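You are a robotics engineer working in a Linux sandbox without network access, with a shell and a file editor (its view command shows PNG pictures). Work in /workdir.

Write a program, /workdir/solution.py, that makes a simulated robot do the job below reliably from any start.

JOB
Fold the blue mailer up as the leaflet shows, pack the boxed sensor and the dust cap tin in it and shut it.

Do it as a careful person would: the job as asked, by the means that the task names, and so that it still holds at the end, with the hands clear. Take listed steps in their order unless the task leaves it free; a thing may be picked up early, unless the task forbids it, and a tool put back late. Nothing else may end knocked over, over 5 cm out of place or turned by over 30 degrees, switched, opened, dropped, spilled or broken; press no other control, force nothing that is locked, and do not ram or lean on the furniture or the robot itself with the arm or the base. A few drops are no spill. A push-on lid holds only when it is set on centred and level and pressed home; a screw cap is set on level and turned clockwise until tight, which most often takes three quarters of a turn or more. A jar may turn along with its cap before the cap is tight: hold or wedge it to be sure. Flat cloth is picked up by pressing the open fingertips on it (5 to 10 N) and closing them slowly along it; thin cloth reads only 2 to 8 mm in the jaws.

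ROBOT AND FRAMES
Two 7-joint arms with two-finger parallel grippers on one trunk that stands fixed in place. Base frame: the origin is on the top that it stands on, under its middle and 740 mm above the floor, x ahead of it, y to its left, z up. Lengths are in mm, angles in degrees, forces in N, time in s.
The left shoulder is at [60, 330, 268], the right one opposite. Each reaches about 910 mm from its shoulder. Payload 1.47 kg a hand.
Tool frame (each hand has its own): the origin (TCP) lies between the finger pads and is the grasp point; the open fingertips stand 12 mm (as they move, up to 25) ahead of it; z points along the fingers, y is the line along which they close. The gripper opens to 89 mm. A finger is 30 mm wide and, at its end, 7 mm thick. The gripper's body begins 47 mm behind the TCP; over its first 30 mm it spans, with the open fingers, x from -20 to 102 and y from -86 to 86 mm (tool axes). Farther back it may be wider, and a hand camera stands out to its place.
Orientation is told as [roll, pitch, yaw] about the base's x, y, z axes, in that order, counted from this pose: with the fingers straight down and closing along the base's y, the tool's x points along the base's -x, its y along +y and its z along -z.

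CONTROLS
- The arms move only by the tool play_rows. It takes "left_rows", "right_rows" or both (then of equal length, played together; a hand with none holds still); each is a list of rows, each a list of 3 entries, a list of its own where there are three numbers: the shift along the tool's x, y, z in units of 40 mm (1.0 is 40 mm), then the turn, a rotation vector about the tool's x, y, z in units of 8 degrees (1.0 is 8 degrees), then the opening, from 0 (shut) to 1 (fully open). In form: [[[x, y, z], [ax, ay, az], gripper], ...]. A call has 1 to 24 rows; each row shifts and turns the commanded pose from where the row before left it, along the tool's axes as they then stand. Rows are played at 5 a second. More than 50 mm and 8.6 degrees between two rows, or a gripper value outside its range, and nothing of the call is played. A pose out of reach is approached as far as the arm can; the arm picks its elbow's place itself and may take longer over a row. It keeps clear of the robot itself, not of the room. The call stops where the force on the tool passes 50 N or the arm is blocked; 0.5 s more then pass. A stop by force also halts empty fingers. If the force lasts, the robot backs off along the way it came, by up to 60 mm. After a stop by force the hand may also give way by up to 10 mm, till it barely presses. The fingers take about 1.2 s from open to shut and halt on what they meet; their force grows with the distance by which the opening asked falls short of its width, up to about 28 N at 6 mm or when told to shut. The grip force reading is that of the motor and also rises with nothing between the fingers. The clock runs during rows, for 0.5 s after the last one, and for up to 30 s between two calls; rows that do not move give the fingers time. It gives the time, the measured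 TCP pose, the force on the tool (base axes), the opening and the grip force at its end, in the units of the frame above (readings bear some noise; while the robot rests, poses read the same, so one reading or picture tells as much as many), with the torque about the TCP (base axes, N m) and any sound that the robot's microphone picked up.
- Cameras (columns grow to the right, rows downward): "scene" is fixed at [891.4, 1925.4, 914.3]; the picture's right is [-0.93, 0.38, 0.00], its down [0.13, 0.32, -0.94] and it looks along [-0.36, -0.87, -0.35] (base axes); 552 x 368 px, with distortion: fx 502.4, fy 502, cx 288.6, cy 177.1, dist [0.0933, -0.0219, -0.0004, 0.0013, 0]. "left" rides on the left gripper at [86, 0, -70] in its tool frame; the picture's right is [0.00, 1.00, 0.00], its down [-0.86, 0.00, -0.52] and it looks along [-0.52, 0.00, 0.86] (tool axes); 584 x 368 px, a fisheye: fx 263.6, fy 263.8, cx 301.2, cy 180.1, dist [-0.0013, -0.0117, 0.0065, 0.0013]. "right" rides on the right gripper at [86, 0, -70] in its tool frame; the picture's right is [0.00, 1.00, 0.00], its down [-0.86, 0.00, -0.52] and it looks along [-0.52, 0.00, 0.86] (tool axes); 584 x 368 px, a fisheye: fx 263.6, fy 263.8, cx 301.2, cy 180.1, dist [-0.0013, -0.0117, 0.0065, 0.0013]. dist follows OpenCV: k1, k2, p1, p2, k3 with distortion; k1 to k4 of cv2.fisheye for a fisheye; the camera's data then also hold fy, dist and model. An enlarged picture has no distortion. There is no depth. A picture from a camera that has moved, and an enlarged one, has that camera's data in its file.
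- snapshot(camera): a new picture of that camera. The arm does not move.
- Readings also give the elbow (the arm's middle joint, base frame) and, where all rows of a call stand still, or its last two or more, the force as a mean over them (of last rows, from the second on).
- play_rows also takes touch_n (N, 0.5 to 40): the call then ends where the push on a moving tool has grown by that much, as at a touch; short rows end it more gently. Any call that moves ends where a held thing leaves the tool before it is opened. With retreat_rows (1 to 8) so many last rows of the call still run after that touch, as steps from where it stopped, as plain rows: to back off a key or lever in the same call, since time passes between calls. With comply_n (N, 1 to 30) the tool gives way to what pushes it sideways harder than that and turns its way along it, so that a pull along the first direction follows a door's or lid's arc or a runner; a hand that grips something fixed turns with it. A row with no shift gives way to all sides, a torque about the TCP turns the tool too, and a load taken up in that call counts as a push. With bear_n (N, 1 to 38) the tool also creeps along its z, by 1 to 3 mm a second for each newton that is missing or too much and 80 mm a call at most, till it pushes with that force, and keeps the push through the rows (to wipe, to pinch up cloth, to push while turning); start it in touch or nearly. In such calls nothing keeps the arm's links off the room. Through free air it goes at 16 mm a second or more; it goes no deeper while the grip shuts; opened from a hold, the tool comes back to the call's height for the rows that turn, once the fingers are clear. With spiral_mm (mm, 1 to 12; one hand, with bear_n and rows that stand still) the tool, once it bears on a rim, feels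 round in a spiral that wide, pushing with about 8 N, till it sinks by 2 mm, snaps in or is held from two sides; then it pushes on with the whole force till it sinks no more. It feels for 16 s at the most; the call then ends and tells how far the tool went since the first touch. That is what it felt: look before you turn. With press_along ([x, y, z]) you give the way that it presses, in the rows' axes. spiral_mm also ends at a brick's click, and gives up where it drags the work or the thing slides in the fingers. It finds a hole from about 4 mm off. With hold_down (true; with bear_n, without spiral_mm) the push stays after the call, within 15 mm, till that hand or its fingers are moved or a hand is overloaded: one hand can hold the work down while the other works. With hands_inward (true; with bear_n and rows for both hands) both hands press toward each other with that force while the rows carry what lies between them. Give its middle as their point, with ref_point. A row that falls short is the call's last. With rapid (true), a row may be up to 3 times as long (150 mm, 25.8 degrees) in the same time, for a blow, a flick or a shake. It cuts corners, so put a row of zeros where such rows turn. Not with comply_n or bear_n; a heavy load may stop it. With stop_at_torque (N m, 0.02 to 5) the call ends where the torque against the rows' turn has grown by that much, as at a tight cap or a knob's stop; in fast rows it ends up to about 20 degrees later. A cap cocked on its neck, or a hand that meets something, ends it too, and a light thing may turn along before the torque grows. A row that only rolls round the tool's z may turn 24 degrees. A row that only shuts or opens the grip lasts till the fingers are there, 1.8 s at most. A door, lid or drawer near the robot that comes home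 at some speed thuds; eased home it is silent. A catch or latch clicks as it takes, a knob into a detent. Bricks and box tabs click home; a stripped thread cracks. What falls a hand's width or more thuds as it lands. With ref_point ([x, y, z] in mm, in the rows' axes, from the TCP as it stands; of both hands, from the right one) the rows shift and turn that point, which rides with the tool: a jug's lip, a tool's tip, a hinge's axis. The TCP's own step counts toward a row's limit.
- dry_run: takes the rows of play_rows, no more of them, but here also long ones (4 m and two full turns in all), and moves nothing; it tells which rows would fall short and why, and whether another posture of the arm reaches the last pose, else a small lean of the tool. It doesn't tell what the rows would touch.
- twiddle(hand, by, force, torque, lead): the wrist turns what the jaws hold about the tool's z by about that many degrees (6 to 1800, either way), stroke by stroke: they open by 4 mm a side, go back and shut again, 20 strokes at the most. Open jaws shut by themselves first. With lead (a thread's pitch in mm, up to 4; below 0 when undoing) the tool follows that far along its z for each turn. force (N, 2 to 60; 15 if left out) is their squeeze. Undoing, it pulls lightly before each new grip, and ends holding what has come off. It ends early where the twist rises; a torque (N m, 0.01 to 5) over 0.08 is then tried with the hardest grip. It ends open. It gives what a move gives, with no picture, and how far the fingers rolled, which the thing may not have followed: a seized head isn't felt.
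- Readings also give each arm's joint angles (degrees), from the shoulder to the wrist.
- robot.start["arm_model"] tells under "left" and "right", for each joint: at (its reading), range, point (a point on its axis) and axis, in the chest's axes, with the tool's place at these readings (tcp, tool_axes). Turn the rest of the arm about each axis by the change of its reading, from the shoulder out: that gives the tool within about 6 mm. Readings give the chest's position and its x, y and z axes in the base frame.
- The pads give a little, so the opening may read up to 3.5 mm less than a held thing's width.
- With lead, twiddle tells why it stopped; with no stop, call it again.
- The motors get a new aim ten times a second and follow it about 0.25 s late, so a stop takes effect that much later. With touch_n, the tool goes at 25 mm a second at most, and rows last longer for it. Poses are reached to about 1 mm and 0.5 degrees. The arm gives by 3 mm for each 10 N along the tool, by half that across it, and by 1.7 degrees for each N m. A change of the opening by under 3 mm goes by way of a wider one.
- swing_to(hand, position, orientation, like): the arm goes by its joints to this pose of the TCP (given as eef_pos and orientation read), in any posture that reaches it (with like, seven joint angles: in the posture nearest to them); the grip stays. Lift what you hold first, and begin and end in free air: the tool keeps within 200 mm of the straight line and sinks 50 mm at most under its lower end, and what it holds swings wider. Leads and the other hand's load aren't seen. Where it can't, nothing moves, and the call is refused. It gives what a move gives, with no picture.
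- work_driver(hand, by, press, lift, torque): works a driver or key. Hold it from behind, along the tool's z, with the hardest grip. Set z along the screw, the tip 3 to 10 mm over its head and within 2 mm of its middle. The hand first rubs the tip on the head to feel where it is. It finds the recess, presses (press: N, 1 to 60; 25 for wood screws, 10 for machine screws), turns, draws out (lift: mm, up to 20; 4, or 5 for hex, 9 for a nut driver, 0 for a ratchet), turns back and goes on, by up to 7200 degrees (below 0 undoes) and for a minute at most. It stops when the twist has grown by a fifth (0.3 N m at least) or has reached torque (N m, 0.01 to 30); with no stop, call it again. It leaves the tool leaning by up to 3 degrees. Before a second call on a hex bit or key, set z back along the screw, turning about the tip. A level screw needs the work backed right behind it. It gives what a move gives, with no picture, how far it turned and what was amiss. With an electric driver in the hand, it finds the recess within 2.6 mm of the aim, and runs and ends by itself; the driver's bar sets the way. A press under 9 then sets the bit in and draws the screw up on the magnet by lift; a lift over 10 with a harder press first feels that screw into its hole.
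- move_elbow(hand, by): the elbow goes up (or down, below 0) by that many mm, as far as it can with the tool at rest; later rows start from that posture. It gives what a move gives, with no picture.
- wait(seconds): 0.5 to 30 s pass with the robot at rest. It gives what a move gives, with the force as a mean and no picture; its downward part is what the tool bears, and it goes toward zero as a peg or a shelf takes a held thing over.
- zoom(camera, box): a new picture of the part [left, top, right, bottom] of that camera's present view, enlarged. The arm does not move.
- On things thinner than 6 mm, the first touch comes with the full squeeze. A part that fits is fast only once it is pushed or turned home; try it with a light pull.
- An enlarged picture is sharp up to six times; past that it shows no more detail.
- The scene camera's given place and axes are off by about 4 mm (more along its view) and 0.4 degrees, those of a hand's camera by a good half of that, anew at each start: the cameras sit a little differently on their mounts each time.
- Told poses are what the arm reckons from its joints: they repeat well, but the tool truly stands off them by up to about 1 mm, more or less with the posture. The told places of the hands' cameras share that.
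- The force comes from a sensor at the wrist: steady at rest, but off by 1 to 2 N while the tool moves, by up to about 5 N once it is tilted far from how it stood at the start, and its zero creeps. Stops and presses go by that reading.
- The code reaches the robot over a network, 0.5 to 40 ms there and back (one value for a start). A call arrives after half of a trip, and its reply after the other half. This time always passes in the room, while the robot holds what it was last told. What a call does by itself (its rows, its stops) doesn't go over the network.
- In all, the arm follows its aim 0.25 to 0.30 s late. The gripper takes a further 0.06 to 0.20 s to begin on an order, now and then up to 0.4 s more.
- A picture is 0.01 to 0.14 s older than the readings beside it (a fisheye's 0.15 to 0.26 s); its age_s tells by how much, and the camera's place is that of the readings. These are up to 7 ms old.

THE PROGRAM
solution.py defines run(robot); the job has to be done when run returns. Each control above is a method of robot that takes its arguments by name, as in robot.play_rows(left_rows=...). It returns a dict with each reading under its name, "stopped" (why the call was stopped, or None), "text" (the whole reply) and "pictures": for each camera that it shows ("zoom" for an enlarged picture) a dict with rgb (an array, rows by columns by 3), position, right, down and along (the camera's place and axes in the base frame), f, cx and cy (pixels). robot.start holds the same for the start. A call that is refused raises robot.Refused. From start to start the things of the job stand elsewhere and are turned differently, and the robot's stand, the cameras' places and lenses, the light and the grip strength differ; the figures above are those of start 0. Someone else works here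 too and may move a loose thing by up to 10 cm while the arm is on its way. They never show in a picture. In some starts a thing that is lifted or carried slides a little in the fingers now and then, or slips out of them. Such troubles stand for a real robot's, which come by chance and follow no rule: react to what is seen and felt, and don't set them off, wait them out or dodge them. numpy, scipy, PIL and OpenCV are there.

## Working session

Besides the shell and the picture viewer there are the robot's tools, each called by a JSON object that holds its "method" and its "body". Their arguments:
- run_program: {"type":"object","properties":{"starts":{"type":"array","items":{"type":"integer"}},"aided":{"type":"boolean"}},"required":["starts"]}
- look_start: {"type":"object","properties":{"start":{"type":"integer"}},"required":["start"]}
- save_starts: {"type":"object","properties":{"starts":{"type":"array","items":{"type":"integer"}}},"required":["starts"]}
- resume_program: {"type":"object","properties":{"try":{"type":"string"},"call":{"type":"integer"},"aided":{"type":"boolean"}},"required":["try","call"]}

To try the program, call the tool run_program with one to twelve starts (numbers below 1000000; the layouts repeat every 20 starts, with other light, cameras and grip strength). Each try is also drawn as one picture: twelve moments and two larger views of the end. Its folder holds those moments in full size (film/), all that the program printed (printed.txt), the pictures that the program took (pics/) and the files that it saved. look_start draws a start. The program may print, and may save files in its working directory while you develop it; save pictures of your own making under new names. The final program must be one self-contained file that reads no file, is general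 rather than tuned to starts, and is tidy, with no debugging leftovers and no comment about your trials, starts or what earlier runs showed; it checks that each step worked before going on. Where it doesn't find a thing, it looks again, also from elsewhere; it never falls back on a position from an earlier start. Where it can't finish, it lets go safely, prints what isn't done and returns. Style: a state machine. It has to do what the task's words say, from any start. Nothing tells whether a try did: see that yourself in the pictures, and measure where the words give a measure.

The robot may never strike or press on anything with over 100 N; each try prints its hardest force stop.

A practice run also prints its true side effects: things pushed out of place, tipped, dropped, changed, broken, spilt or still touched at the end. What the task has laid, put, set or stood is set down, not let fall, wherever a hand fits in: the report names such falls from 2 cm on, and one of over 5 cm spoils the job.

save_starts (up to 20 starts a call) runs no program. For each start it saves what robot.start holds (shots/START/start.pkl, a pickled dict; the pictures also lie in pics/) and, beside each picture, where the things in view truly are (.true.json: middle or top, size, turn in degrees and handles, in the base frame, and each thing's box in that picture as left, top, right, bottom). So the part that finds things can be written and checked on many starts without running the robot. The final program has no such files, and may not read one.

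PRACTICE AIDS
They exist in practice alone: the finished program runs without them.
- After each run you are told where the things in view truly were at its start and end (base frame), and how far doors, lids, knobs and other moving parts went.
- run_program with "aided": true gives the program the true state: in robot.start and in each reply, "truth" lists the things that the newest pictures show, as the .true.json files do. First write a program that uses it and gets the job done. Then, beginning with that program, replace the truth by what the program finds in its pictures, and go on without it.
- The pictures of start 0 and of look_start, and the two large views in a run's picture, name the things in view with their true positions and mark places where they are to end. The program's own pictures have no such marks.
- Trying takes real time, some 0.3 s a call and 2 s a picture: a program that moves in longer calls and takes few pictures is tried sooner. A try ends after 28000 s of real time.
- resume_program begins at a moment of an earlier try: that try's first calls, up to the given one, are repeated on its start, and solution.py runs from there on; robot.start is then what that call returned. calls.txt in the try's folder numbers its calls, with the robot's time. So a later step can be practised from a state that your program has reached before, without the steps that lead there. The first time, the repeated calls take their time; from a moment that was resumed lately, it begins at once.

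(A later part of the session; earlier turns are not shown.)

```bash
cd /workdir && cat src/c_vision.py; cat dev/fake2.py; ls; ls dev
```

```text
# ---------------------------------------------------------------- the things

CARD = 3.0
WALL = 60.7          # height of the front and back walls
HALF_DEPTH = 53.6    # from the middle of the floor to their creases
HALF_WIDTH = 88.3    # from the middle of the floor to the side walls' creases
LID_DEPTH = 103.7

# A panel hangs on its parent by a crease through `point` and folds up about `axis`.
Panel = namedtuple("Panel", "parent point axis outline")


def cutting_pattern():
    """The blank's panels by name; a name that ends in + or - lies on that side of x."""
    def both_sides(half):
        return half + [(-x, y) for x, y in reversed(half)]

    def mirrored(outline, sx, sy=1):
        return [(sx * x, sy * y) for x, y in outline]

    def strip(x0, y0, x1, y1):
        return [(x0, -y0), (x1, -y1), (x1, y1), (x0, y0)]

    rim = HALF_DEPTH + WALL
    ridge = rim + LID_DEPTH
    notch = [(11 * cos(a), 10 * sin(a) - rim) for a in (0, 35, 70)]
    corner = [(49.7 + 22 * cos(a), 249.2 + 22 * sin(a)) for a in (0, 22, 45, 68, 90)]
    ear = [(85, 56.5), (130, 56.5), (133.6, 60), (133.6, 96.2), (109, 110.6), (85, 112)]
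    wing = [(77, 116), (95, 121.5), (110.6, 136.4), (123, 152.6), (128, 160), (128, 192), (77, 210)]
    panels = {
        "floor": Panel(None, None, None, strip(-HALF_WIDTH, HALF_DEPTH, HALF_WIDTH, HALF_DEPTH)),
        "front": Panel("floor", -HALF_DEPTH, "-x", both_sides([(85, -HALF_DEPTH), (85, -rim)] + notch)),
        "back": Panel("floor", HALF_DEPTH, "+x", both_sides([(85, HALF_DEPTH), (85, rim)])),
        "lid": Panel("back", rim, "+x", both_sides([(76, rim), (76, ridge)])),
        "tuck": Panel("lid", ridge, "+x", both_sides([(71.7, ridge)] + corner))}
    for s, sign, axis in ((1, "+", "-y"), (-1, "-", "+y")):
        for name, parent, x, outline in (
                ("front ear", "front", 85, mirrored(ear, 1, -1)),
                ("back ear", "back", 85, ear),
                ("outer", "floor", HALF_WIDTH, strip(HALF_WIDTH, 54.8, 149.4, 54.8)),
                ("top", "outer" + sign, 149.4, strip(149.4, 50.5, 156.2, 50.5)),
                ("inner", "top" + sign, 156.2, strip(156.2, 50.5, 214.6, 47.5)),
                ("wing", "lid", 77, wing)):
            panels[name + sign] = Panel(parent, s * x, axis, mirrored(outline, s))
    return panels


PANELS = cutting_pattern()
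CREASES = list(PANELS)[1:]


def outline_samples():
    """Points along all outlines, with their directions and the numbers of their panels."""
    points, directions, owners = [], [], []
    for number, panel in enumerate(PANELS.values()):
        corners = np.array([(x, y, CARD / 2) for x, y in panel.outline])
        if np.cross(corners, np.roll(corners, -1, 0))[:, 2].sum() < 0:
            corners = corners[::-1]
        for a, b in zip(corners, np.roll(corners, -1, 0)):
            count = int(np.linalg.norm(b - a) / 7) + 1
            points += [a + (b - a) * t for t in np.r_[0, (np.arange(count) + 0.5) / count]]
            directions += [0 * a] + [unit(b - a)] * count
            owners += [number] * (count + 1)
    return np.array(points), np.array(directions), np.array(owners)


OUTLINE, OUTLINE_WAY, OUTLINE_PANEL = outline_samples()


def panel_frames(shape):
    """Each panel's turn and shift; shape is the mailer's place followed by its crease angles."""
    frames = {"floor": (rot_z(shape[2]), vec(shape[0], shape[1], 0))}
    for name, angle in zip(CREASES, shape[3:]):
        parent, point, axis, _ = PANELS[name]
        angle = angle if axis[0] == "+" else -angle
        fold, hinge = ((rot_x(angle), vec(0, point, CARD / 2)) if axis[1] == "x"
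                       else (rot_y(angle), vec(point, 0, CARD / 2)))
        rot, shift = frames[parent]
        frames[name] = rot @ fold, shift + rot @ (hinge - fold @ hinge)
    return [np.array(part) for part in zip(*frames.values())]


def on_panels(shape, points, owners):
    rots, shifts = panel_frames(shape)
    return np.einsum("nij,nj->ni", rots[owners], points) + shifts[owners]


class Mailer:
    """What is known of the mailer: its place and crease angles, and how unsure each angle is."""

    def __init__(self, place):
        self.shape = np.r_[place, np.zeros(len(CREASES))]
        self.slack = np.zeros(len(CREASES))

    @property
    def place(self):
        return self.shape[:3].copy()

    def __getitem__(self, crease):
        return self.shape[3 + CREASES.index(crease)]

    def expect(self, crease, angle, slack):
        self.shape[3 + CREASES.index(crease)], self.slack[CREASES.index(crease)] = angle, slack

    def expect_all(self, guess):
        for crease, (angle, slack) in guess.items():
            self.expect(crease, angle, slack)

    def outline(self):
        return on_panels(self.shape, OUTLINE, OUTLINE_PANEL)

    def path(self, poses):
        return placed(self.place, poses)


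Item = namedtuple("Item", "name width height outline")
SENSOR = Item("boxed sensor", 52, 20, [(-40, -26), (40, -26), (40, 26), (-40, 26)])
TIN = Item("dust cap tin", 50, 17, [(25 * cos(a), 25 * sin(a)) for a in range(0, 360, 15)])
SENSOR_BAND = [(-40, 11), (40, 11), (40, 26), (-40, 26)]
SENSOR_LABEL = [(-40, -26), (40, -26), (40, 11), (-40, 11)]


# ---------------------------------------------------------------- seeing

def ramp(value, zero, one):
    return np.clip((value - zero) / (one - zero), 0, 1)


class View:
    """A hand camera's picture, as maps of how much each pixel looks like each material."""

    def __init__(self, hand, picture):
        self.hand, self.picture, self.tool = hand, picture, hand.measured.rot
        self.axes = np.column_stack([picture[key] for key in ("right", "down", "along")])
        red, green, blue = cv2.split(cv2.GaussianBlur(picture["rgb"].astype("f"), (0, 0), 0.7) + 6)
        g, b = green / red, blue / red
        lit = ramp(red, 50, 70)
        card = ramp(b, 1.3, 1.6) * ramp(g, 1.12, 1.27)
        warm = ramp(b, 0.8, 0.68) * lit
        tin = ramp(g, 0.64, 0.5) * lit
        band = ramp(g, 0.7, 0.6) * ramp(blue / green, 0.8, 0.68) * lit
        white = ramp(b, 0.62, 0.82) * ramp(b, 1.5, 1.2) * lit
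        self.blueness = blue - red
        self.maps = {"card": card - warm, "tin": tin, "band": band, "white": white,
                     "carton": np.minimum(white + band, 1),
                     "yellow": (warm > 0.5) * (green - blue) / np.maximum(red - blue, 1)}

    def eye(self):
        return self.picture["position"] + self.tool @ self.hand.mount_error[:3]

    def project(self, points):
        """Pixel places of base-frame points."""
        axes = turn_matrix(self.tool @ self.hand.mount_error[3:]) @ self.axes
        x, y, z = np.moveaxis((points - self.eye()) @ axes, -1, 0)
        radius = np.hypot(x, y) + 1e-9
        angle = np.minimum(np.arctan2(radius, z), 1.5)
        scale = angle * np.polyval([*self.picture["dist"][::-1], 1], angle ** 2) / radius
        return np.stack([self.picture["f"] * x * scale + self.picture["cx"],
                         self.picture["fy"] * y * scale + self.picture["cy"]], -1)

    def cover(self, polygons):
        mask = np.zeros(self.blueness.shape, np.uint8)
        for polygon in polygons:
            cv2.fillPoly(mask, [np.round(polygon * 16).astype(np.int32)], 1, shift=4)
        return mask

    def total(self, material, mask):
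        return cv2.mean(self.maps[material], mask)[0] * cv2.countNonZero(mask)

    def silhouette(self, shape):
        faces = [self.project(on_panels(shape, OUTLINE + UP * z, OUTLINE_PANEL))
                 for z in (-CARD / 2, CARD / 2)]
        return self.cover(face[OUTLINE_PANEL == n] for face in faces for n in range(len(PANELS)))


def read_pixels(image, pixels):
    return cv2.remap(image, pixels.astype("f"), None, cv2.INTER_LINEAR)


class TableMap:
    """A grid over the table, on which the views are laid and shapes are sought."""

    CELL, CORNER, SIZE = 4.0, vec(-200, -660), (220, 350)

    def __init__(self, views):
        self.views = views
        self.cells = np.stack(np.meshgrid(*map(np.arange, self.SIZE)), -1) * self.CELL + self.CORNER

    def layers(self, material, z):
        points = np.dstack([self.cells, np.full(self.cells.shape[:2], z)])
        return np.array([read_pixels(v.maps[material], v.project(points)) for v in self.views])

    def bare(self):
        """The cells where some view shows the table's wood, which is yellower than the floor's."""
        near = (abs(self.cells - vec(200, 0)) < vec(100, 400)).all(-1)
        bare = np.zeros(near.shape, bool)
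        for layer in self.layers("yellow", 0):
            wood = layer[near & (layer > 0.2)]
            if len(wood) > 100:
                bare |= cv2.medianBlur(layer, 5) > np.median(wood) - 0.08
        return bare

    def overlap(self, layer, outlines, yaw):
        """For a shape laid with its origin on each cell, the mean of the layer under it."""
        corners = [np.array(o) @ rot_z(yaw)[:2, :2].T / self.CELL for o in outlines]
        reach = int(max(abs(c).max() for c in corners)) + 1
        stencil = np.zeros((2 * reach + 1,) * 2, "f")
        for c in corners:
            cv2.fillPoly(stencil, [np.round((c + reach) * 16).astype(np.int32)], 1, shift=4)
        return cv2.filter2D(layer, -1, stencil / stencil.sum(), borderType=cv2.BORDER_CONSTANT)

    def peak(self, score_at, yaws):
        scores = np.array([score_at(yaw) for yaw in yaws])
        k, row, column = np.unravel_index(scores.argmax(), scores.shape)
        return np.r_[self.cells[row, column], yaws[k]], scores.max()

    def seek_blank(self):
        card = self.layers("card", CARD).mean(0)
        outlines = [panel.outline for panel in PANELS.values()]
        return self.peak(lambda yaw: self.overlap(card, outlines, yaw), range(0, 360, 6))

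    def seek_item(self, item):
        if item is TIN:
            red = self.layers("tin", TIN.height).max(0)
            around = np.array(TIN.outline) * 2.2
            return self.peak(lambda yaw: self.overlap(red, [TIN.outline], yaw)
                             - 0.5 * self.overlap(red, [around], yaw), [0])
        pairs = list(zip(self.layers("band", SENSOR.height), self.layers("white", SENSOR.height)))
        return self.peak(lambda yaw: np.max([np.sqrt(abs(self.overlap(band, [SENSOR_BAND], yaw)
                                                         * self.overlap(white, [SENSOR_LABEL], yaw)))
                                             for band, white in pairs], 0), range(0, 360, 10))


def climb(score, start, steps, halvings):
    """Pattern search for the greatest score."""
    point, best = np.array(start, float), score(start)
    for scale in 0.5 ** np.arange(halvings + 1):
        for _ in range(6):
            before = best
            for step in np.diag(steps * scale)[steps > 0]:
                for trial in (point + step, point - step):
                    value = score(trial)
                    if value > best:
                        point, best = trial, value
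                        break
            if best == before:
                break
    return point, best


def fit_item(view, item, guess, foot=0.0):
    """The item's place, and the share of its outline that has its colour."""
    def solid(place, outline, heights):
        points = to_base(place, [(x, y, foot + z) for x, y in outline for z in heights])
        return view.cover([cv2.convexHull(view.project(points).astype("f"))[:, 0]])

    def parts(place):
        body = solid(place, item.outline, (0, item.height))
        if item is TIN:
            return [("tin", body)]
        return [("carton", body), ("band", solid(place, SENSOR_BAND, (item.height,)))]

    def score(place):
        return sum(view.total(kind, mask) - 0.45 * cv2.countNonZero(mask) for kind, mask in parts(place))

    place, _ = climb(score, guess, vec(6, 6, 0 if item is TIN else 8), 4)
    return place, min(cv2.mean(view.maps[kind], mask)[0] for kind, mask in parts(place))


def silhouette_edges(view, shape, reach):
    """Outline points on the silhouette, and where the picture has the card's edge near them."""
    rots = panel_frames(shape)[0][OUTLINE_PANEL]
    sight = np.einsum("nji,nj->ni", rots, view.eye() - on_panels(shape, OUTLINE, OUTLINE_PANEL))
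    cut_seen = np.sign((np.cross(OUTLINE_WAY, UP) * sight).sum(1))
    local = OUTLINE - UP * (cut_seen * np.sign(sight[:, 2]) * CARD / 2)[:, None]
    pixels = view.project(on_panels(shape, local, OUTLINE_PANEL))
    way = view.project(on_panels(shape, local + OUTLINE_WAY, OUTLINE_PANEL)) - pixels
    normals = way[:, ::-1] * vec(1, -1) / (np.linalg.norm(way, axis=1, keepdims=True) + 1e-9)

    def across(image, offsets):
        return read_pixels(image, pixels[:, None] + normals[:, None] * offsets[:, None])

    covered = across(view.silhouette(shape).astype("f"), vec(-4, -2, 2.5, 5))
    outward = covered[:, :2].mean(1) - covered[:, 2:].mean(1)
    normals *= np.sign(outward)[:, None]
    offsets = np.arange(-reach - 3, reach + 3.1, 0.5)
    blueness, card = across(view.blueness, offsets), across(view.maps["card"], offsets)
    fall = blueness[:, :-4] - blueness[:, 4:]
    valid = (card[:, :-12] > 0.6) & (card[:, 12:] < -0.4)
    best = np.argmax(fall[:, 4:-4] * valid * (1 - 0.3 * abs(offsets[6:-6]) / reach), 1)
    window = best[:, None] + np.arange(9)
    weights = np.maximum(np.take_along_axis(fall, window, 1), 0) ** 2 + 1e-6
    found = (weights * offsets[2:-2][window]).sum(1) / weights.sum(1)
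    in_sight = (abs(outward) > 0.8) & ((abs(card) > 0.4).mean(1) > 0.7)
    keep = in_sight & valid.any(1)
    edges = pixels + normals * found[:, None]
    return local[keep], OUTLINE_PANEL[keep], edges[keep], normals[keep], in_sight.sum()


Fit = namedtuple("Fit", "shape doubt agreement overlap")


def fit_mailer(views, shape, spread, hands=()):
    """Fits the shape to the views' edges, and with it the camera mounts of the given hands.

    spread is how unsure each entry of the shape was. The result tells how unsure they are now,
    which share of the silhouette in sight lies on an edge, and how much card it covers.
    """
    prior = np.r_[shape, np.zeros(6 * len(hands))]
    spread = np.r_[spread, [2.3, 2.3, 2.3, 0.25, 0.25, 0.25] * len(hands)]
    free, count = np.flatnonzero(spread), len(shape)

    def overlap(trial):
        unlikely = ((trial - shape)[spread[:count] > 0] / spread[:count][spread[:count] > 0]) ** 2
        return sum(v.total("card", v.silhouette(trial)) for v in views) - 10 * unlikely.sum()

    def misses(values):
        for i, hand in enumerate(hands):
            hand.mount_error = values[count + 6 * i:count + 6 * i + 6]
        return np.concatenate([((view.project(on_panels(values[:count], local, owners)) - edges)
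                                * normals).sum(1)
                               for view, (local, owners, edges, normals, _) in zip(views, matches)])

    values = prior.copy()
    values[:3], _ = climb(lambda place: overlap(np.r_[place, shape[3:]]), shape[:3], spread[:3], 2)
    values[:count], _ = climb(overlap, values[:count], np.minimum(spread[:count], 6), 1)
    for reach in (8, 6, 4, 3, 3, 2):
        matches = [silhouette_edges(view, values[:count], reach) for view in views]
        for _ in range(2):
            nudged = np.array([misses(values + 0.01 * step) for step in np.eye(len(values))[free]])
            miss = misses(values)
            slope = (nudged - miss) / 0.01
            weights = 0.5 / (1 + (miss / (0.3 * reach)) ** 2) ** 2
            covariance = np.linalg.inv((slope * weights) @ slope.T + np.diag(spread[free] ** -2))
            values[free] -= covariance @ (slope @ (weights * miss)
                                          + (values - prior)[free] / spread[free] ** 2)
    doubt = np.zeros(len(values))
    doubt[free] = np.sqrt(np.diag(covariance))
    in_sight = sum(match[-1] for match in matches)
    return Fit(values[:count], doubt[:count], (abs(misses(values)) < 1.3).sum() / (in_sight + 5),
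               sum(view.total("card", view.silhouette(values[:count])) for view in views))


# kinematic stand-in for the final-style code, with perception stubs
import sys,builtins,os,pickle,json,glob,time,traceback
import numpy as np
os.makedirs('/tmp/fk',exist_ok=True); os.chdir('/tmp/fk')
G={'__name__':'sol'}
for f in('a_geom','b_arm','c_vision','d_paths','e_job'): exec(compile(open(f'/workdir/src/{f}.py').read(),f,'exec'),G)
globals().update({k:v for k,v in G.items() if not k.startswith('__')})
np.set_printoptions(precision=1,suppress=True,linewidth=200)
V=int(os.environ.get('V',0))
class Fake:
    class Refused(Exception): pass
    def __init__(s,n):
        s.start=pickle.load(open(f'/workdir/shots/{n}/start.pkl','rb')); s.t=0; s.tr={}
        for f in glob.glob(f'/workdir/shots/{n}/pics/*.true.json'):
            d=json.load(open(f))
            for t in (d['things'] if isinstance(d,dict) else d): s.tr[t['name']]=t
        s.arm={h:Kinematics(s.start,h) for h in('left','right')}
        s.q={h:np.array(s.start[h+'_joint angles'])[None] for h in s.arm}; s.g={h:88.8 for h in s.arm}
        s.p={h:(np.array(s.start[h+'_eef_pos']),Rotation.from_euler('xyz',s.start[h+'_orientation'],degrees=True).as_matrix()@TOOL_ZERO) for h in s.arm}; s.n=0; s.job=None; s.warns=0; s.sw=0
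    def stack(s): return [f.name for f in traceback.extract_stack() if f.filename in('e_job','b_arm') and f.name not in('call','play','move','work','run')]
    def gap(s,h):
        g=s.g[h]; st=s.stack()
        if g==0 and ('pinch' in st or 'fold_tuck' in st or s.job and s.job.is_holding(getattr(s.job,h))): return 2.9
        if abs(g-40)<.01 or abs(g-38)<.01: return g+12 if ('pick' in st or 'pack' in st or 'clear_table' in st) else g
        return g
    def reply(s,**k):
        s.n+=1; r={'t':round(s.t,1),'stopped':None,'text':'heard: click, click',**k}
        for h in s.arm: r.update({h+'_eef_pos':s.p[h][0].tolist(),h+'_orientation':Rotation.from_matrix(s.p[h][1]@TOOL_ZERO).as_euler('xyz',degrees=True).tolist(),h+'_force':[0,0,0],h+'_torque':[0,0,0],h+'_finger_gap':s.gap(h),h+'_joint angles':s.q[h][0].tolist(),h+'_grasp_force':0})
        return r
    def pose(s,h): p,R=s.p[h]; return Pose(p+R[:,2]*finger_length(s.g[h]),R,s.g[h])
    def play_rows(s,left_rows=None,right_rows=None,**kw):
        W={}
        for h,rows in(('left',left_rows),('right',right_rows)):
            for d,w,g in rows or []:
                assert len(rows)<=24 and np.linalg.norm(d)*40<=50.01 and np.linalg.norm(w)*8<=8.61 and 0<=g<=1,(d,w,g)
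                p,R=s.p[h]; s.p[h]=p,R=p+R@np.array(d)*40,R@turn_matrix(np.array(w)*8); s.g[h]=round(g*88.8,4)
                s.q[h],ok=s.arm[h].solve(s.pose(h),s.q[h],12)
                v={'sh':np.linalg.norm(hand_balls(s.pose(h))[:4]-s.arm['left' if h=='right' else 'right'].foot-UP*268,axis=1).min()-197,'ik':0 if ok[0] else -1,'room':s.arm[h].room(s.q[h])[0]+3,'arms':gap_between(s.arm['left'].links(s.q['left'])[0,:-2],LINK_RADII[:-2],s.arm['right'].links(s.q['right'])[0],LINK_RADII)+5,'hands':hands_gap([s.pose('left')],[s.pose('right')])+22}
                for k in v:
                    if v[k]<min(0,W.get(k,0)): W[k]=round(float(v[k]))
        s.t+=0.5+0.2*len(left_rows or right_rows)
        if W: s.warns+=1; builtins.print('  WARN call',s.n,'t',round(s.t),'left' if left_rows else 'right',W,s.stack()[-4:])
        return s.reply()
    def swing_to(s,hand,position,orientation,like):
        if os.environ.get('NOSWING'): raise s.Refused()
        s.sw+=1
        if V: builtins.print('  swing',hand,np.array(position),s.stack()[-5:-2])
        s.p[hand]=np.array(position),Rotation.from_euler('xyz',orientation,degrees=True).as_matrix()@TOOL_ZERO; s.t+=1+abs(np.array(like)-s.q[hand]).max()/40; s.q[hand]=np.array(like)[None]; return s.reply()
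    def wait(s,seconds): s.t+=seconds; return s.reply()
    def snapshot(s,camera): return s.reply(pictures={camera:None})
def stubs(r):
    class V_:
        def __init__(s,hand,p): s.hand=hand
    G['View']=V_
    tp=lambda n:vec(*r.tr[n]['centre'][:2],r.tr[n]['yaw'])
    TableMap.seek_blank=lambda s:(tp('blue mailer'),1)
    TableMap.seek_item=lambda s,item:(r.job.items.get(item.name,tp(item.name) if item.name in r.tr else None),1)
    TableMap.bare=lambda s:(s.cells[...,0]<356)&(s.cells[...,1]>-400)&(s.cells[...,0]>0)
    def fm(views,shape,spread,hands=()):
        return Fit(shape.copy(),np.zeros(len(shape)),1,shape[3+CREASES.index("lid")])
    G['fit_mailer']=fm; G['fit_item']=lambda v,i,g,f=0:(g,1)
for n in map(int,sys.argv[1:]):
    r=Fake(n); stubs(r); job=r.job=Job(r); t0=time.process_time(); builtins.print('#### start',n)
    S=G['STATES']
    if not hasattr(Job,'_w'):
        Job._w=1
        def wr(name,fn):
            def f(job,*a):
                t=time.process_time(); res=fn(job,*a)
                if V: builtins.print('==',name,'t',round(job.session.robot.t),'cpu',round(time.process_time()-t,1),job.mailer.place)
                return res
            return f
        for k,(f,a,x) in list(S.items()): S[k]=(wr(k,f),a,x)
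    try: work(job,'find the things')
    except Exception: traceback.print_exc()
    builtins.print('t',round(r.t),'calls',r.n,'swings',r.sw,'warns',r.warns,'cpu',round(time.process_time()-t0))
__pycache__
dev
log.txt
pics
runs
shots
solution.py
src
start0
brief.sh
cam.py
core.py
e1.py
e10.py
e11.py
e12.py
e13.py
e14.py
e15.py
e16.py
e2.py
e3.py
e4.py
e5.py
e6.py
e7.py
e8.py
e9.py
fake.py
fake2.py
g1.py
g2.py
g3.py
geo.py
gripview.py
kin0.py
ld.py
lib0.py
log.sh
mk.sh
ops.py
ortho_all.py
outline.py
ov.py
s1.py
s2.py
s3.py
scan.py
st_back.py
st_items.py
st_lid.py
st_side.py
steps.py
sub.py
t.py
vt.py
ws.py
```

```bash
cd /workdir && for s in 2 14; do echo "### $s"; cat runs/043_start$s/log.txt | cut -c1-330 | head -50; done; cat dev/ld.py
```

```text
### 2
== find the things call0 t0.0 real0
  L1 t41 [225. 204.  41.] err[ 2.1 -1.1 -0. ] ag0.99 o176910 d0.2 
== make room call25 t41.1 real52
  item dust cap tin [ 209. -166.    0.] share0.85 err[-0.4 -1.8] z9.0 tilt0 
  item dust cap tin [ 288. -374.    0.] share0.84 err[-1.  -1.5] z9.0 tilt0 
  item boxed sensor [147. -43. 140.] share0.75 err[ 0.9 -1.9] z10.0 tilt0 
  item boxed sensor [ 294. -282.  180.] share0.76 err[-0.5 -1.5] z10.0 tilt0 
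== raise the front wall call56 t83.2 real105
  L2 t84 [225. 205.  41.] err[2.6 0.3 0. ] ag0.96 o21966 d0.4 
  L3 t92 [225. 204.  41.] err[ 2.6 -0.6  0.1] ag0.98 o63108 d0.3 
    STOP 95.4 stopped in row 3 (left hand): the held thing left the tool; the comman raise_front/drag
  L4 t100 [219. 127.  41.] err[ 1.4 -1.2 -0.6] ag0.98 o44409 d0.3 
    refused swing_to it found no way there; nothing moved right [152. 146. 139.] [ 87.   7.   6. 131. -58.  48.  28.]
    REACH 108.1 raise_front/go/travel/travel ['right hand out of reach, approached as far as the arm can: row 21 (row 21: the arm would meet the other arm; short by 21.0 mm and 3.0 degrees)'] [array([ 66.,   6.,  25., 131., -58.,  51.,  29.])] [array([169., 138., 149.])]
    REACH 108.8 raise_front/go/travel/travel ['right hand out of reach, approached as far as the arm can: row 1 (row 1: the arm would meet the other arm; short by 21.0 mm and 3.0 degrees)'] [array([ 66.,   6.,  25., 131., -58.,  51.,  29.])] [array([169., 137., 149.])]
Could not raise the front wall: the right hand did not get to its work.
== raise the front wall call76 t108.8 real150
  L5 t110 [218. 126.  42.] err[ 0.4 -1.2 -0.4] ag0.91 o88928 d0.3 
    refused swing_to it found no way there; nothing moved right [144. 143. 149.] [ 88.   5.   6. 131. -56.  49.  28.]
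    REACH 111.3 raise_front/go/travel/travel ['right hand out of reach, approached as far as the arm can: row 1 (row 1: the arm would meet the other arm; short by 8.0 mm and 1.0 degrees)'] [array([ 66.,   6.,  25., 131., -58.,  51.,  29.])] [array([169., 137., 149.])]
    REACH 112.1 raise_front/go/travel/travel ['right hand out of reach, approached as far as the arm can: row 1 (row 1: the arm would meet the other arm; short by 26.0 mm and 3.0 degrees)'] [array([ 66.,   6.,  25., 131., -58.,  51.,  29.])] [array([169., 137., 149.])]
Could not raise the front wall: the right hand did not get to its work.
== raise the front wall call81 t112.1 real157
  L6 t113 [218. 126.  42.] err[ 0.1 -1.2 -0.3] ag0.92 o91829 d0.3 
    refused swing_to it found no way there; nothing moved right [144. 143. 149.] [ 88.   5.   6. 131. -56.  49.  28.]
    REACH 114.1 raise_front/go/travel/travel ['right hand out of reach, approached as far as the arm can: row 1 (row 1: the arm would meet the other arm; short by 8.0 mm and 1.0 degrees)'] [array([ 66.,   6.,  25., 131., -58.,  51.,  29.])] [array([169., 137., 149.])]
    REACH 114.8 raise_front/go/travel/travel ['right hand out of reach, approached as far as the arm can: row 1 (row 1: the arm would meet the other arm; short by 26.0 mm and 3.0 degrees)'] [array([ 66.,   6.,  25., 131., -58.,  51.,  29.])] [array([169., 137., 149.])]
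Could not raise the front wall: the right hand did not get to its work.
Not done: raise the front wall, set the front wall, raise the back wall, fold the left ears, lock the left wall, fold the right ears, lock the right wall, pack the sensor, pack the tin, fold the right wing, fold the tuck flap, fold the left wing, check the flaps, shut the lid.
end t 114.8 real 162
### 14
== find the things call0 t0.0 real0
  L1 t36 [147. 164.  59.] err[1.2 0.4 0.3] ag0.94 o151676 d0.2 
== make room call23 t35.6 real46
  item boxed sensor [ 189. -191.  147.] share0.73 err[0.4 0.8] z10.0 tilt0 
  item boxed sensor [ 298. -279.  180.] share0.72 err[0.5 0.1] z10.0 tilt0 
  item dust cap tin [99. 10.  0.] share0.82 err[-0.2  0.9] z12.0 tilt0 in box [-157.4  -37.1]
  item dust cap tin [ 286. -371.    0.] share0.82 err[-0.5  0.1] z9.0 tilt0 
== raise the front wall call53 t77.1 real98
  L2 t78 [147. 165.  59.] err[1.6 0.5 0. ] ag0.97 o14730 d0.4 
    refused swing_to it found no way there; nothing moved right [ 29. 154. 147.] [105.  19.   5. 111. -41.  72.  42.]
  L3 t87 [148. 164.  59.] err[ 1.5 -0.1  0.4] ag0.96 o90972 d0.3 
  L4 t96 [147. 165.  59.] err[0.2 0.5 0.1] ag0.94 o165738 d0.3 
  L5 t110 [142. 169.  58.] err[0.5 1.3 0.4] ag0.90 o158772 d0.5 f15/14
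    STOP 116.8 stopped in row 1 (right hand): the arm was blocked (hand on something  raise_front
Could not raise the front wall: the right hand was stopped: stopped in row 1 (right hand): the arm was blocked (hand on something outside); the commanded pose is now the measured one.
== raise the front wall call88 t122.3 real182
  L6 t123 [143. 169.  58.] err[0.  0.9 0.3] ag0.88 o105105 d0.3 f53/50
    refused swing_to it found no way there; nothing moved right [ 68. 164. 149.] [ 104.    5.   -3.  132.  -60.   43. -157.]
    REACH 134.5 raise_front/go/travel/travel ["right hand out of reach, approached as far as the arm can: row 16 (row 16: the arm would meet the robot's body; short by 1.0 mm and 3.0 degrees)"] [array([ 40.,  54.,  87., 118., -85., 104., -28.])] [array([ 44., 157., 148.])]
    refused play_rows row 1 steps farther than a row can; nothing moved None [0] [0]
Could not raise the front wall: row 1 steps farther than a row can; nothing moved.
== raise the front wall call94 t134.5 real196
  L7 t136 [145. 170.  58.] err[1.1 0.1 0.3] ag0.94 o60692 d0.4 
    refused swing_to it found no way there; nothing moved right [ 69. 165. 149.] [ 104.    5.   -3.  132.  -60.   43. -157.]
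    REACH 137.1 raise_front/go/travel/travel ["right hand out of reach, approached as far as the arm can: row 1 (row 1: the arm would meet the robot's body; short by 7.0 mm and 7.0 degrees)"] [array([ 40.,  54.,  87., 118., -85., 104., -28.])] [array([ 44., 157., 148.])]
    refused swing_to it found no way there; nothing moved right [ 69. 165. 149.] [ 104.    5.   -3.  132.  -60.   43. -157.]
    REACH 137.8 raise_front/go/travel/travel ["right hand out of reach, approached as far as the arm can: row 1 (row 1: the arm would meet the robot's body; short by 1.0 mm and 8.0 degrees)"] [array([ 40.,  54.,  87., 118., -85., 104., -28.])] [array([ 44., 157., 148.])]
Could not raise the front wall: the right hand did not get to its work.
Not done: raise the front wall, set the front wall, raise the back wall, fold the left ears, lock the left wall, fold the right ears, lock the right wall, pack the sensor, pack the tin, fold the right wing, fold the tuck flap, fold the left wing, check the flaps, shut the lid.
end t 137.8 real 202
import pickle,numpy as np,sys
G={'__name__':'sol'}
for f in('a_geom','b_arm','c_vision','d_paths','e_job'): exec(compile(open(f'/workdir/src/{f}.py').read(),f,'exec'),G)
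globals().update({k:v for k,v in G.items() if not k.startswith('__')})
np.set_printoptions(precision=1,suppress=True,linewidth=200)
class U(pickle.Unpickler):
    def persistent_load(s,n): return G[n]
def load(run,n): return U(open(f'/workdir/runs/{run}/state{n}.pkl','rb')).load()[0]
```

```bash
cd /workdir && grep -h "^  L" runs/04[03]_*/log.txt | grep -o "ag[0-9.]*" | sort | uniq -c | awk '{printf "%s:%s ",$2,$1}'; echo; for d in runs/04[03]_*; do awk -v d=$d '/^==/{st=$0} /^  L/{ if (match($0,/ag[0-9.]+/)) {a=substr($0,RSTART+2,RLENGTH-2)+0; if (a<0.66) print d, substr(st,1,28), $0} }' $d/log.txt; done | cut -c1-200 | head -50; cat runs/043_start15/log.txt | cut -c1-190
```

```text
ag0.01:1 ag0.02:1 ag0.05:1 ag0.16:4 ag0.17:1 ag0.18:2 ag0.20:1 ag0.21:2 ag0.22:3 ag0.23:3 ag0.24:2 ag0.25:1 ag0.26:1 ag0.27:3 ag0.28:1 ag0.29:1 ag0.30:1 ag0.31:2 ag0.32:2 ag0.33:4 ag0.34:1 ag0.35:2 ag0.36:4 ag0.37:4 ag0.38:2 ag0.39:1 ag0.41:1 ag0.42:4 ag0.43:2 ag0.44:6 ag0.45:4 ag0.46:2 ag0.47:2 ag0.48:2 ag0.49:1 ag0.50:1 ag0.51:2 ag0.56:2 ag0.58:3 ag0.59:2 ag0.60:3 ag0.61:3 ag0.62:2 ag0.63:2 ag0.64:3 ag0.65:3 ag0.66:1 ag0.67:5 ag0.68:2 ag0.69:7 ag0.70:5 ag0.71:2 ag0.72:1 ag0.73:4 ag0.74:1 ag0.75:6 ag0.76:7 ag0.77:6 ag0.78:6 ag0.79:5 ag0.80:9 ag0.81:10 ag0.82:11 ag0.83:11 ag0.84:9 ag0.85:6 ag0.86:5 ag0.87:14 ag0.88:15 ag0.89:15 ag0.90:11 ag0.91:21 ag0.92:20 ag0.93:15 ag0.94:15 ag0.95:22 ag0.96:22 ag0.97:17 ag0.98:14 ag0.99:8 ag1.00:4 
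runs/040_start1 == raise the back wall call1   L20 t293 [274. 108. 182.] err[-1.4 -0.2 -0.2] ag0.36 o33006 d1.4 b37/36 l9/2
runs/040_start1 == raise the back wall call1   L21 t293 [274. 108. 182.] err[-1.4 -0.4 -0.2] ag0.33 o33106 d1.7 
runs/040_start1 == raise the back wall call1   L22 t293 [274. 108. 182.] err[-1.3 -0.4 -0.2] ag0.35 o33099 d1.7 
runs/040_start1 == raise the back wall call1   L23 t318 [277. 108. 182.] err[-3.8  1.6 -0.5] ag0.63 o63001 d2.0 b83/88 be+-8/-13 be--10/-13
runs/040_start1 == fold the right ears call2   L29 t424 [260.  32. 110.] err[-0.2 -1.2 -0.2] ag0.65 o108176 d0.4 fe-90/90
runs/040_start1 == fold the right ears call2   L32 t476 [262. -29.  71.] err[-0.3 -0.4  0.6] ag0.59 o98676 d0.3 fe+90/94 be+89/88
runs/040_start1 == lock the right wall call3   L33 t511 [262. -29.  70.] err[ 0.1  0.4 -0.3] ag0.58 o87227 d0.4 o+89/90 t+90/93 i+90/86
runs/040_start1 == pack the sensor call328 t   L34 t516 [262. -29.  70.] err[ 0.   0.3 -0.3] ag0.62 o87538 d0.4 fe+90/90
runs/040_start1 == pack the tin call363 t556   L39 t572 [262. -29.  69.] err[ 0.1 -0.5 -0.8] ag0.64 o35235 d0.7 
runs/040_start1 == shut the lid call462 t711   L56 t761 [271.  79. 120.] err[-2.1 -1.1 -0.2] ag0.56 o1503 d0.5 f93 l10 t55 w-95
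runs/040_start12 == raise the back wall call1   L13 t211 [274. 108. 182.] err[-0.6  1.5  0. ] ag0.43 o29270 d2.1 b36/36 l7/2
runs/040_start12 == raise the back wall call1   L14 t211 [275. 107. 182.] err[-1.4  2.1 -0.2] ag0.43 o29341 d2.3 
runs/040_start12 == raise the back wall call1   L15 t211 [275. 107. 182.] err[-1.5  2.2 -0.2] ag0.44 o29344 d2.3 
runs/040_start12 == lock the left wall call18   L21 t338 [260.  27. 110.] err[-2.   0.7 -0.4] ag0.64 o121244 d0.3 b88/86 be-90/89 o-91/90 t-90/93 i-90/86
runs/040_start13 == raise the back wall call1   L11 t205 [275. 109. 182.] err[-0.9  0.5 -0.5] ag0.45 o32781 d3.1 b35/37 l7/2
runs/040_start13 == raise the back wall call1   L12 t205 [278. 109. 182.] err[-3.9  0.5 -0.5] ag0.45 o33130 d3.5 
runs/040_start13 == raise the back wall call1   L13 t205 [278. 108. 182.] err[-4.4  1.  -0.7] ag0.41 o33023 d4.4 
runs/040_start13 == lock the left wall call18   L20 t344 [259.  29. 110.] err[-1.9  0.8 -0.1] ag0.60 o126710 d0.3 b87/86 be+-9 be-90/89 o-91/90 t-90/93 i-90/86
runs/040_start13 == fold the right ears call2   L21 t349 [260.  30. 110.] err[-1.3 -0.9  0.1] ag0.60 o111847 d0.5 be+-14 fe-90/90
runs/040_start13 == fold the right ears call2   L24 t402 [258. -29.  70.] err[-0.5  1.6  0.2] ag0.60 o102622 d0.2 fe+89/92 be+90/91
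runs/040_start13 == lock the right wall call2   L25 t467 [258. -17.  70.] err[-22.    4.9   0.3] tilt39 ag0.22 o70573 d2.0 fe+90/90 o+65/90 t+90/79 i+90/100
runs/040_start13 == lock the right wall call2   L26 t467 [250.   8.  83.] err[-1.7 21.1 12.7] tilt39 ag0.28 o80251 d1.7 o+89/90
runs/040_start13 == lock the right wall call2   L27 t467 [249.   3.  83.] err[-6.5 20.3 12.7] tilt39 ag0.27 o80091 d1.9 o+85/90 o-83/90
runs/040_start13 == pack the sensor call282 t   L28 t475 [270. -12.  85.] err[ 2.3 21.9  5.2] tilt31 ag0.18 o81986 d1.0 f89/84 o-90/90 i-90/89
runs/040_start13 == pack the sensor call282 t   L29 t475 [270.  -5.  86.] err[ 9.3 22.7  6.3] tilt31 ag0.21 o81975 d1.8 
runs/040_start13 == pack the sensor call282 t   L30 t475 [270.  -4.  86.] err[10.1 22.7  6.4] tilt31 ag0.20 o81941 d1.8 
runs/040_start13 == pack the sensor call282 t   L31 t499 [204. -77.  84.] err[ 0.7 57.6 -0.6] tilt86 ag0.50 o15872 d0.8 b98/86 l16 o-74/90 t-90/89
runs/040_start13 == pack the sensor call282 t   L32 t499 [203. -78.  85.] err[-0.2 57.8 -0.4] tilt86 ag0.48 o15876 d0.9 
runs/040_start13 == pack the sensor call282 t   L33 t499 [ 166. -112.   -4.] err[-37.2  91.9 -88.5] tilt86 ag0.25 o9649 d1.3 f83/83 b89/86 l-1 o+91/90 o-93/90
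runs/040_start13 == pack the sensor call282 t   L34 t504 [204. -77.  85.] err[ 0.8 57.3 -0.3] tilt86 ag0.44 o13519 d0.6 b97/86 l9 o-88/90
runs/040_start13 == pack the sensor call282 t   L35 t504 [204. -78.  85.] err[ 0.3 57.4  0. ] tilt86 ag0.44 o13538 d0.7 
runs/040_start13 == pack the sensor call282 t   L36 t504 [ 166. -109.   -5.] err[-34.6  92.2 -90. ] tilt86 ag0.23 o6598 d1.1 f88/83 b89/86 l-1
runs/040_start13 == pack the sensor call282 t   L37 t511 [206. -72.  85.] err[ 5.8 56.1  0.1] tilt86 ag0.45 o17401 d1.9 b95/86 l9/0 o+79/90 o-78/90
runs/040_start13 == pack the sensor call282 t   L38 t511 [219. -63. 125.] err[16.4 43.9 39.5] tilt86 ag0.05 o14238 d3.8 b88/86 l2/0 o+86/90 o-90/90
runs/040_start13 == pack the sensor call282 t   L39 t511 [ 166. -110.   -5.] err[-35.1  92.2 -89.7] tilt86 ag0.37 o15400 d1.2 l-3/0
runs/040_start13 == pack the sensor call282 t   L40 t519 [204. -77.  84.] err[ 0.9 57.2 -0.5] tilt86 ag0.36 o13151 d0.5 f81/83 b92/86 l4 o+90/90 o-94/90
runs/040_start13 == pack the sensor call282 t   L41 t519 [204. -78.  85.] err[ 0.4 57.5 -0. ] tilt86 ag0.37 o13166 d0.5 
runs/040_start13 == pack the sensor call282 t   L42 t519 [181. -70.  57.] err[  5.5  81.  -28.1] tilt86 ag0.17 o10907 d1.4 f89/83 b87/86 l-3
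runs/040_start13 == pack the sensor call282 t   L43 t527 [205. -76.  85.] err[ 2.5 56.6 -0.3] tilt86 ag0.33 o19425 d1.4 f73/83 o-84/90
runs/040_start13 == pack the sensor call282 t   L44 t527 [204. -84.  85.] err[-5.9 57.2  0.2] tilt86 ag0.31 o19086 d1.3 o-91/90
runs/040_start13 == pack the sensor call282 t   L45 t527 [211. -78.  91.] err[ 0.4 50.1  5.6] tilt86 ag0.24 o19116 d1.4 f85/83 o-84/90
runs/040_start13 == pack the sensor call315 t   L46 t530 [205. -75.  85.] err[ 2.6 56.6 -0.4] tilt86 ag0.33 o19448 d1.4 f73/83
runs/040_start13 == pack the sensor call315 t   L47 t530 [203. -84.  85.] err[-6.3 57.2  0.2] tilt86 ag0.31 o19088 d1.0 o-92/90
runs/040_start13 == pack the sensor call315 t   L48 t530 [212. -78.  91.] err[ 0.5 49.5  6. ] tilt86 ag0.22 o19163 d1.4 f85/83 o-84/90
runs/040_start13 == pack the sensor call315 t   L49 t536 [204. -77.  84.] err[ 0.7 57.5 -0.6] tilt86 ag0.51 o15771 d0.8 b99/86 l16 o+83/90 o-75/90
runs/040_start13 == pack the sensor call315 t   L50 t536 [204. -78.  85.] err[-0.2 57.6 -0.3] tilt86 ag0.48 o15877 d0.9 
runs/040_start13 == pack the sensor call315 t   L51 t536 [ 167. -113.   -3.] err[-37.8  91.5 -88. ] tilt86 ag0.26 o9598 d1.3 b89/86 l-0 o+91/90 o-93/90
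runs/040_start13 == pack the sensor call315 t   L52 t542 [204. -77.  85.] err[ 0.8 57.  -0.3] tilt86 ag0.44 o13472 d0.6 b97/86 l9 o-88/90
runs/040_start13 == pack the sensor call315 t   L53 t542 [204. -78.  85.] err[ 0.3 57.2  0.1] tilt86 ag0.44 o13508 d0.6 
runs/040_start13 == pack the sensor call315 t   L54 t542 [ 166. -110.   -5.] err[-34.7  92.  -89.9] tilt86 ag0.23 o6526 d1.2 b89/86 l-1
== find the things call0 t0.0 real0
  L1 t38 [201. 207. 108.] err[0.  0.2 0.1] ag0.99 o189591 d0.2 
== make room call23 t37.8 real54
  item boxed sensor [ 303. -237.  242.] share0.70 err[ 0.2 -0.8] z10.0 tilt0 
  item boxed sensor [ 297. -280.  180.] share0.71 err[ 0.1 -1. ] z10.0 tilt0 
  item dust cap tin [  37. -162.    0.] share0.83 err[ 1.2 -1. ] z9.0 tilt0 
  item dust cap tin [ 286. -374.  -45.] share0.83 err[-0.9 -0.5] z9.0 tilt0 
== raise the front wall call53 t78.6 real108
  L2 t80 [201. 208. 108.] err[ 1.2 -0.1  0.1] ag0.97 o17775 d0.5 
  L3 t86 [201. 208. 108.] err[ 0.6 -0.5  0.3] ag0.96 o102118 d0.3 
  L4 t94 [202. 211. 108.] err[-0.   0.2  0.2] ag0.96 o161747 d0.3 
  L5 t106 [199. 211. 108.] err[ 0.1  0.1 -0.5] ag0.91 o151936 d0.6 f14/14
  L6 t115 [201. 211. 108.] err[ 0.4 -0.7 -0.4] ag0.95 o112807 d0.3 f54/50
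== set the front wall call85 t115.3 real182
  L7 t116 [200. 211. 108.] err[ 0.5 -0.6 -0.4] ag0.95 o112726 d0.3 
  L8 t130 [200. 211. 108.] err[ 0.7 -0.3 -0.4] ag0.95 o40905 d0.5 
  L9 t143 [277. 109. 184.] err[-1.5  1.5 -0.7] ag0.90 o80064 d0.4 f91/89
== raise the back wall call106 t159.3 real247
  L10 t177 [273. 110. 183.] err[-0.3  0.  -0.2] ag0.78 o160587 d1.8 f89/86 b8/8 l6/6 fe+-7/-7 fe--7/-7
    STOP 178.1 stopped in row 3 (left hand): the force on the tool passed its limit a raise_back
Could not raise the back wall: the right hand was stopped: stopped in row 3 (left hand): the force on the tool passed its limit at 50 N (the readings are from after the stop); the commanded 
== raise the back wall call122 t183.2 real284
  L11 t184 [270. 111. 179.] err[ 0.2 -0.2  0.3] ag0.97 o74284 d0.4 b0/-0 l-0
  L12 t194 [270. 112. 179.] err[-0.2 -1.1  0.4] ag0.95 o62180 d0.4 l-0/0 fe+-1/-7
  L13 t202 [276. 110. 185.] err[ 0.1 -0.2  0. ] ag0.93 o81460 d0.4 f92/90
  L14 t218 [277. 109. 183.] err[-1.6  0.3 -1.1] ag0.77 o158923 d2.5 f88/86 b9/8 l6/6
  L15 t234 [275. 109. 182.] err[-0.8  0.1 -0.4] ag0.67 o35303 d1.3 b35/36 l6/2
  L16 t259 [275. 111. 182.] err[-1.3 -0.6  0.2] ag0.83 o65074 d1.3 b83/88 be+-10/-13 w+0/-4 be--11/-13
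    STOP 262.4 stopped in row 3 (left hand): the held thing left the tool; the comman raise_back
== fold the left ears call171 t263.7 real419
  L17 t265 [274. 110. 182.] err[ 0.2 -0.4  0.2] ag0.91 o51370 d0.4 fe+-6/-7
  L18 t275 [274. 110. 182.] err[-0.4  0.1  0. ] ag0.96 o74106 d0.3 fe--1/-7
  L19 t287 [260.  30. 110.] err[-0.1  0.2  0.2] ag0.87 o82334 d0.3 f92/90 b84/82 l-1/1
  L20 t317 [260.  30. 110.] err[-0.   0.   0.1] ag0.83 o130760 d0.2 b77/75 fe-90/92 be-90/86
== lock the left wall call202 t316.7 real547
    heard 351.7  click, click
== fold the right ears call226 t361.8 real678
  L21 t366 [260.  28. 110.] err[-2.4  1.1  0. ] ag0.75 o109713 d0.5 b87/86 fe-90/90 be-90/89 o-91/90 t-91/93 i-88/86
  L22 t381 [260.  30. 110.] err[-0.6  0.4  0.1] ag0.89 o58406 d0.3 
  L23 t390 [260. -29.  70.] err[ 0.6  0.6 -0. ] ag0.87 o47069 d0.4 
  L24 t418 [259. -29.  70.] err[0.5 1.3 0.3] ag0.79 o101293 d0.3 fe+90/91 be+92/79
== lock the right wall call260 t417.9 real805
    heard 443.2  click, click
== pack the sensor call281 t452.9 real904
  L25 t458 [259. -29.  70.] err[-0.   0.9  0.4] ag0.78 o90272 d0.3 be+90/90 o+90/90 t+91/93 i+88/86
  item boxed sensor [ 297. -280.  180.] share0.71 err[-0.2 -1. ] z10.0 tilt0 
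  L26 t480 [260. -30.  70.] err[-0.5 -0.5  0. ] ag0.87 o33129 d0.5 
  L27 t489 [260. -30.  70.] err[-0.7  0.2  0.3] ag0.89 o54726 d0.6 
  item boxed sensor [255. -45. 160.] share0.60 err[-0.7  0.2] z13.0 tilt0 in box [-15.8  -1.1]
  L28 t498 [260. -29.  70.] err[-0.1  0.2  0. ] ag0.87 o53681 d0.7 
  item boxed sensor [247. -64. 160.] share0.58 err[-1.9  1. ] z13.0 tilt0 in box [-37.2  -0.1]
== pack the tin call316 t498.3 real977
  L29 t500 [260. -29.  70.] err[ 0.2  0.3 -0. ] ag0.87 o53594 d0.7 
  L30 t504 [260. -29.  71.] err[0.  0.4 0.5] ag0.90 o23024 d0.6 
  item dust cap tin [ 288. -374.  -45.] share0.82 err[ 0.6 -0.5] z9.0 tilt0 
  L31 t518 [260. -29.  71.] err[-0.2 -0.1  0.7] ag0.88 o37646 d0.5 
  L32 t528 [259. -30.  70.] err[-1.   0.2  0.1] ag0.89 o48377 d0.7 
  item dust cap tin [269.  -2. -64.] share0.76 err[-2.  -0.9] z12.0 tilt0 in box [29.6  0.5]
== fold the right wing call344 t528.5 real1026
  L33 t530 [259. -30.  70.] err[-1.5  0.2  0.1] ag0.89 o48542 d0.6 
  L34 t534 [260. -29.  70.] err[-0.2  0.4  0.5] ag0.90 o20610 d0.6 
  L35 t540 [259. -28.  70.] err[0.2 0.8 0.3] ag0.82 o56222 d0.6 
  L36 t548 [272. -81.  60.] err[ 0.9 -0.8 -0.1] ag0.80 o42379 d0.8 
  L37 t551 [270. -80.  60.] err[0.4 1.5 0.3] ag0.81 o50604 d0.7 
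== fold the tuck flap call378 t572.1 real1138
  L38 t576 [270. -81.  60.] err[-0.   1.1  0.1] ag0.92 o54471 d0.3 b91 w+95/96
  L39 t592 [269. -81.  60.] err[-1.4  1.5  0.2] ag0.91 o57029 d0.3 
  L40 t603 [270.  83. 120.] err[ 0.8 -2.   0. ] tilt1 ag0.84 o51704 d0.8 b91/91
  L41 t606 [269.  81. 120.] err[-0.4  0.2  0.1] tilt1 ag0.82 o56991 d0.9 
== fold the left wing call410 t626.4 real1258
== check the flaps call416 t643.9 real1306
  L42 t661 [271.  82. 120.] err[ 0.4 -2.1 -0.1] ag0.91 o15129 d0.5 t54/55 w+99/96 w-101/97
== shut the lid call425 t660.6 real1336
  L43 t666 [269.  83. 120.] err[ 1.4 -1.2 -0. ] ag0.96 o17530 d0.5 
  L44 t702 [267.  80. 120.] err[ 0.1 -1.7 -0. ] ag0.93 o5664 d0.5 l90 t90
  L45 t702 [267.  80. 120.] err[ 0.1 -1.6 -0. ] ag0.93 o5666 d0.5 t100
  L46 t702 [267.  80. 120.] err[ 0.1 -1.5  0. ] ag0.93 o5669 d0.5 t83
  L47 t702 [267.  80. 120.] err[ 0.  -1.6  0.1] ag0.84 o5484 d0.5 l80 t78
  L48 t702 [267.  80. 120.] err[ 0.  -1.7  0.2] ag0.58 o2086 d0.5 l14 t55
  L49 t709 [268.  80. 120.] err[ 0.2 -2.2  0.2] ag0.89 o34403 d0.7 l91/91 t84/88
The mailer is folded, packed and shut.
end t 712.4 real 1416
```

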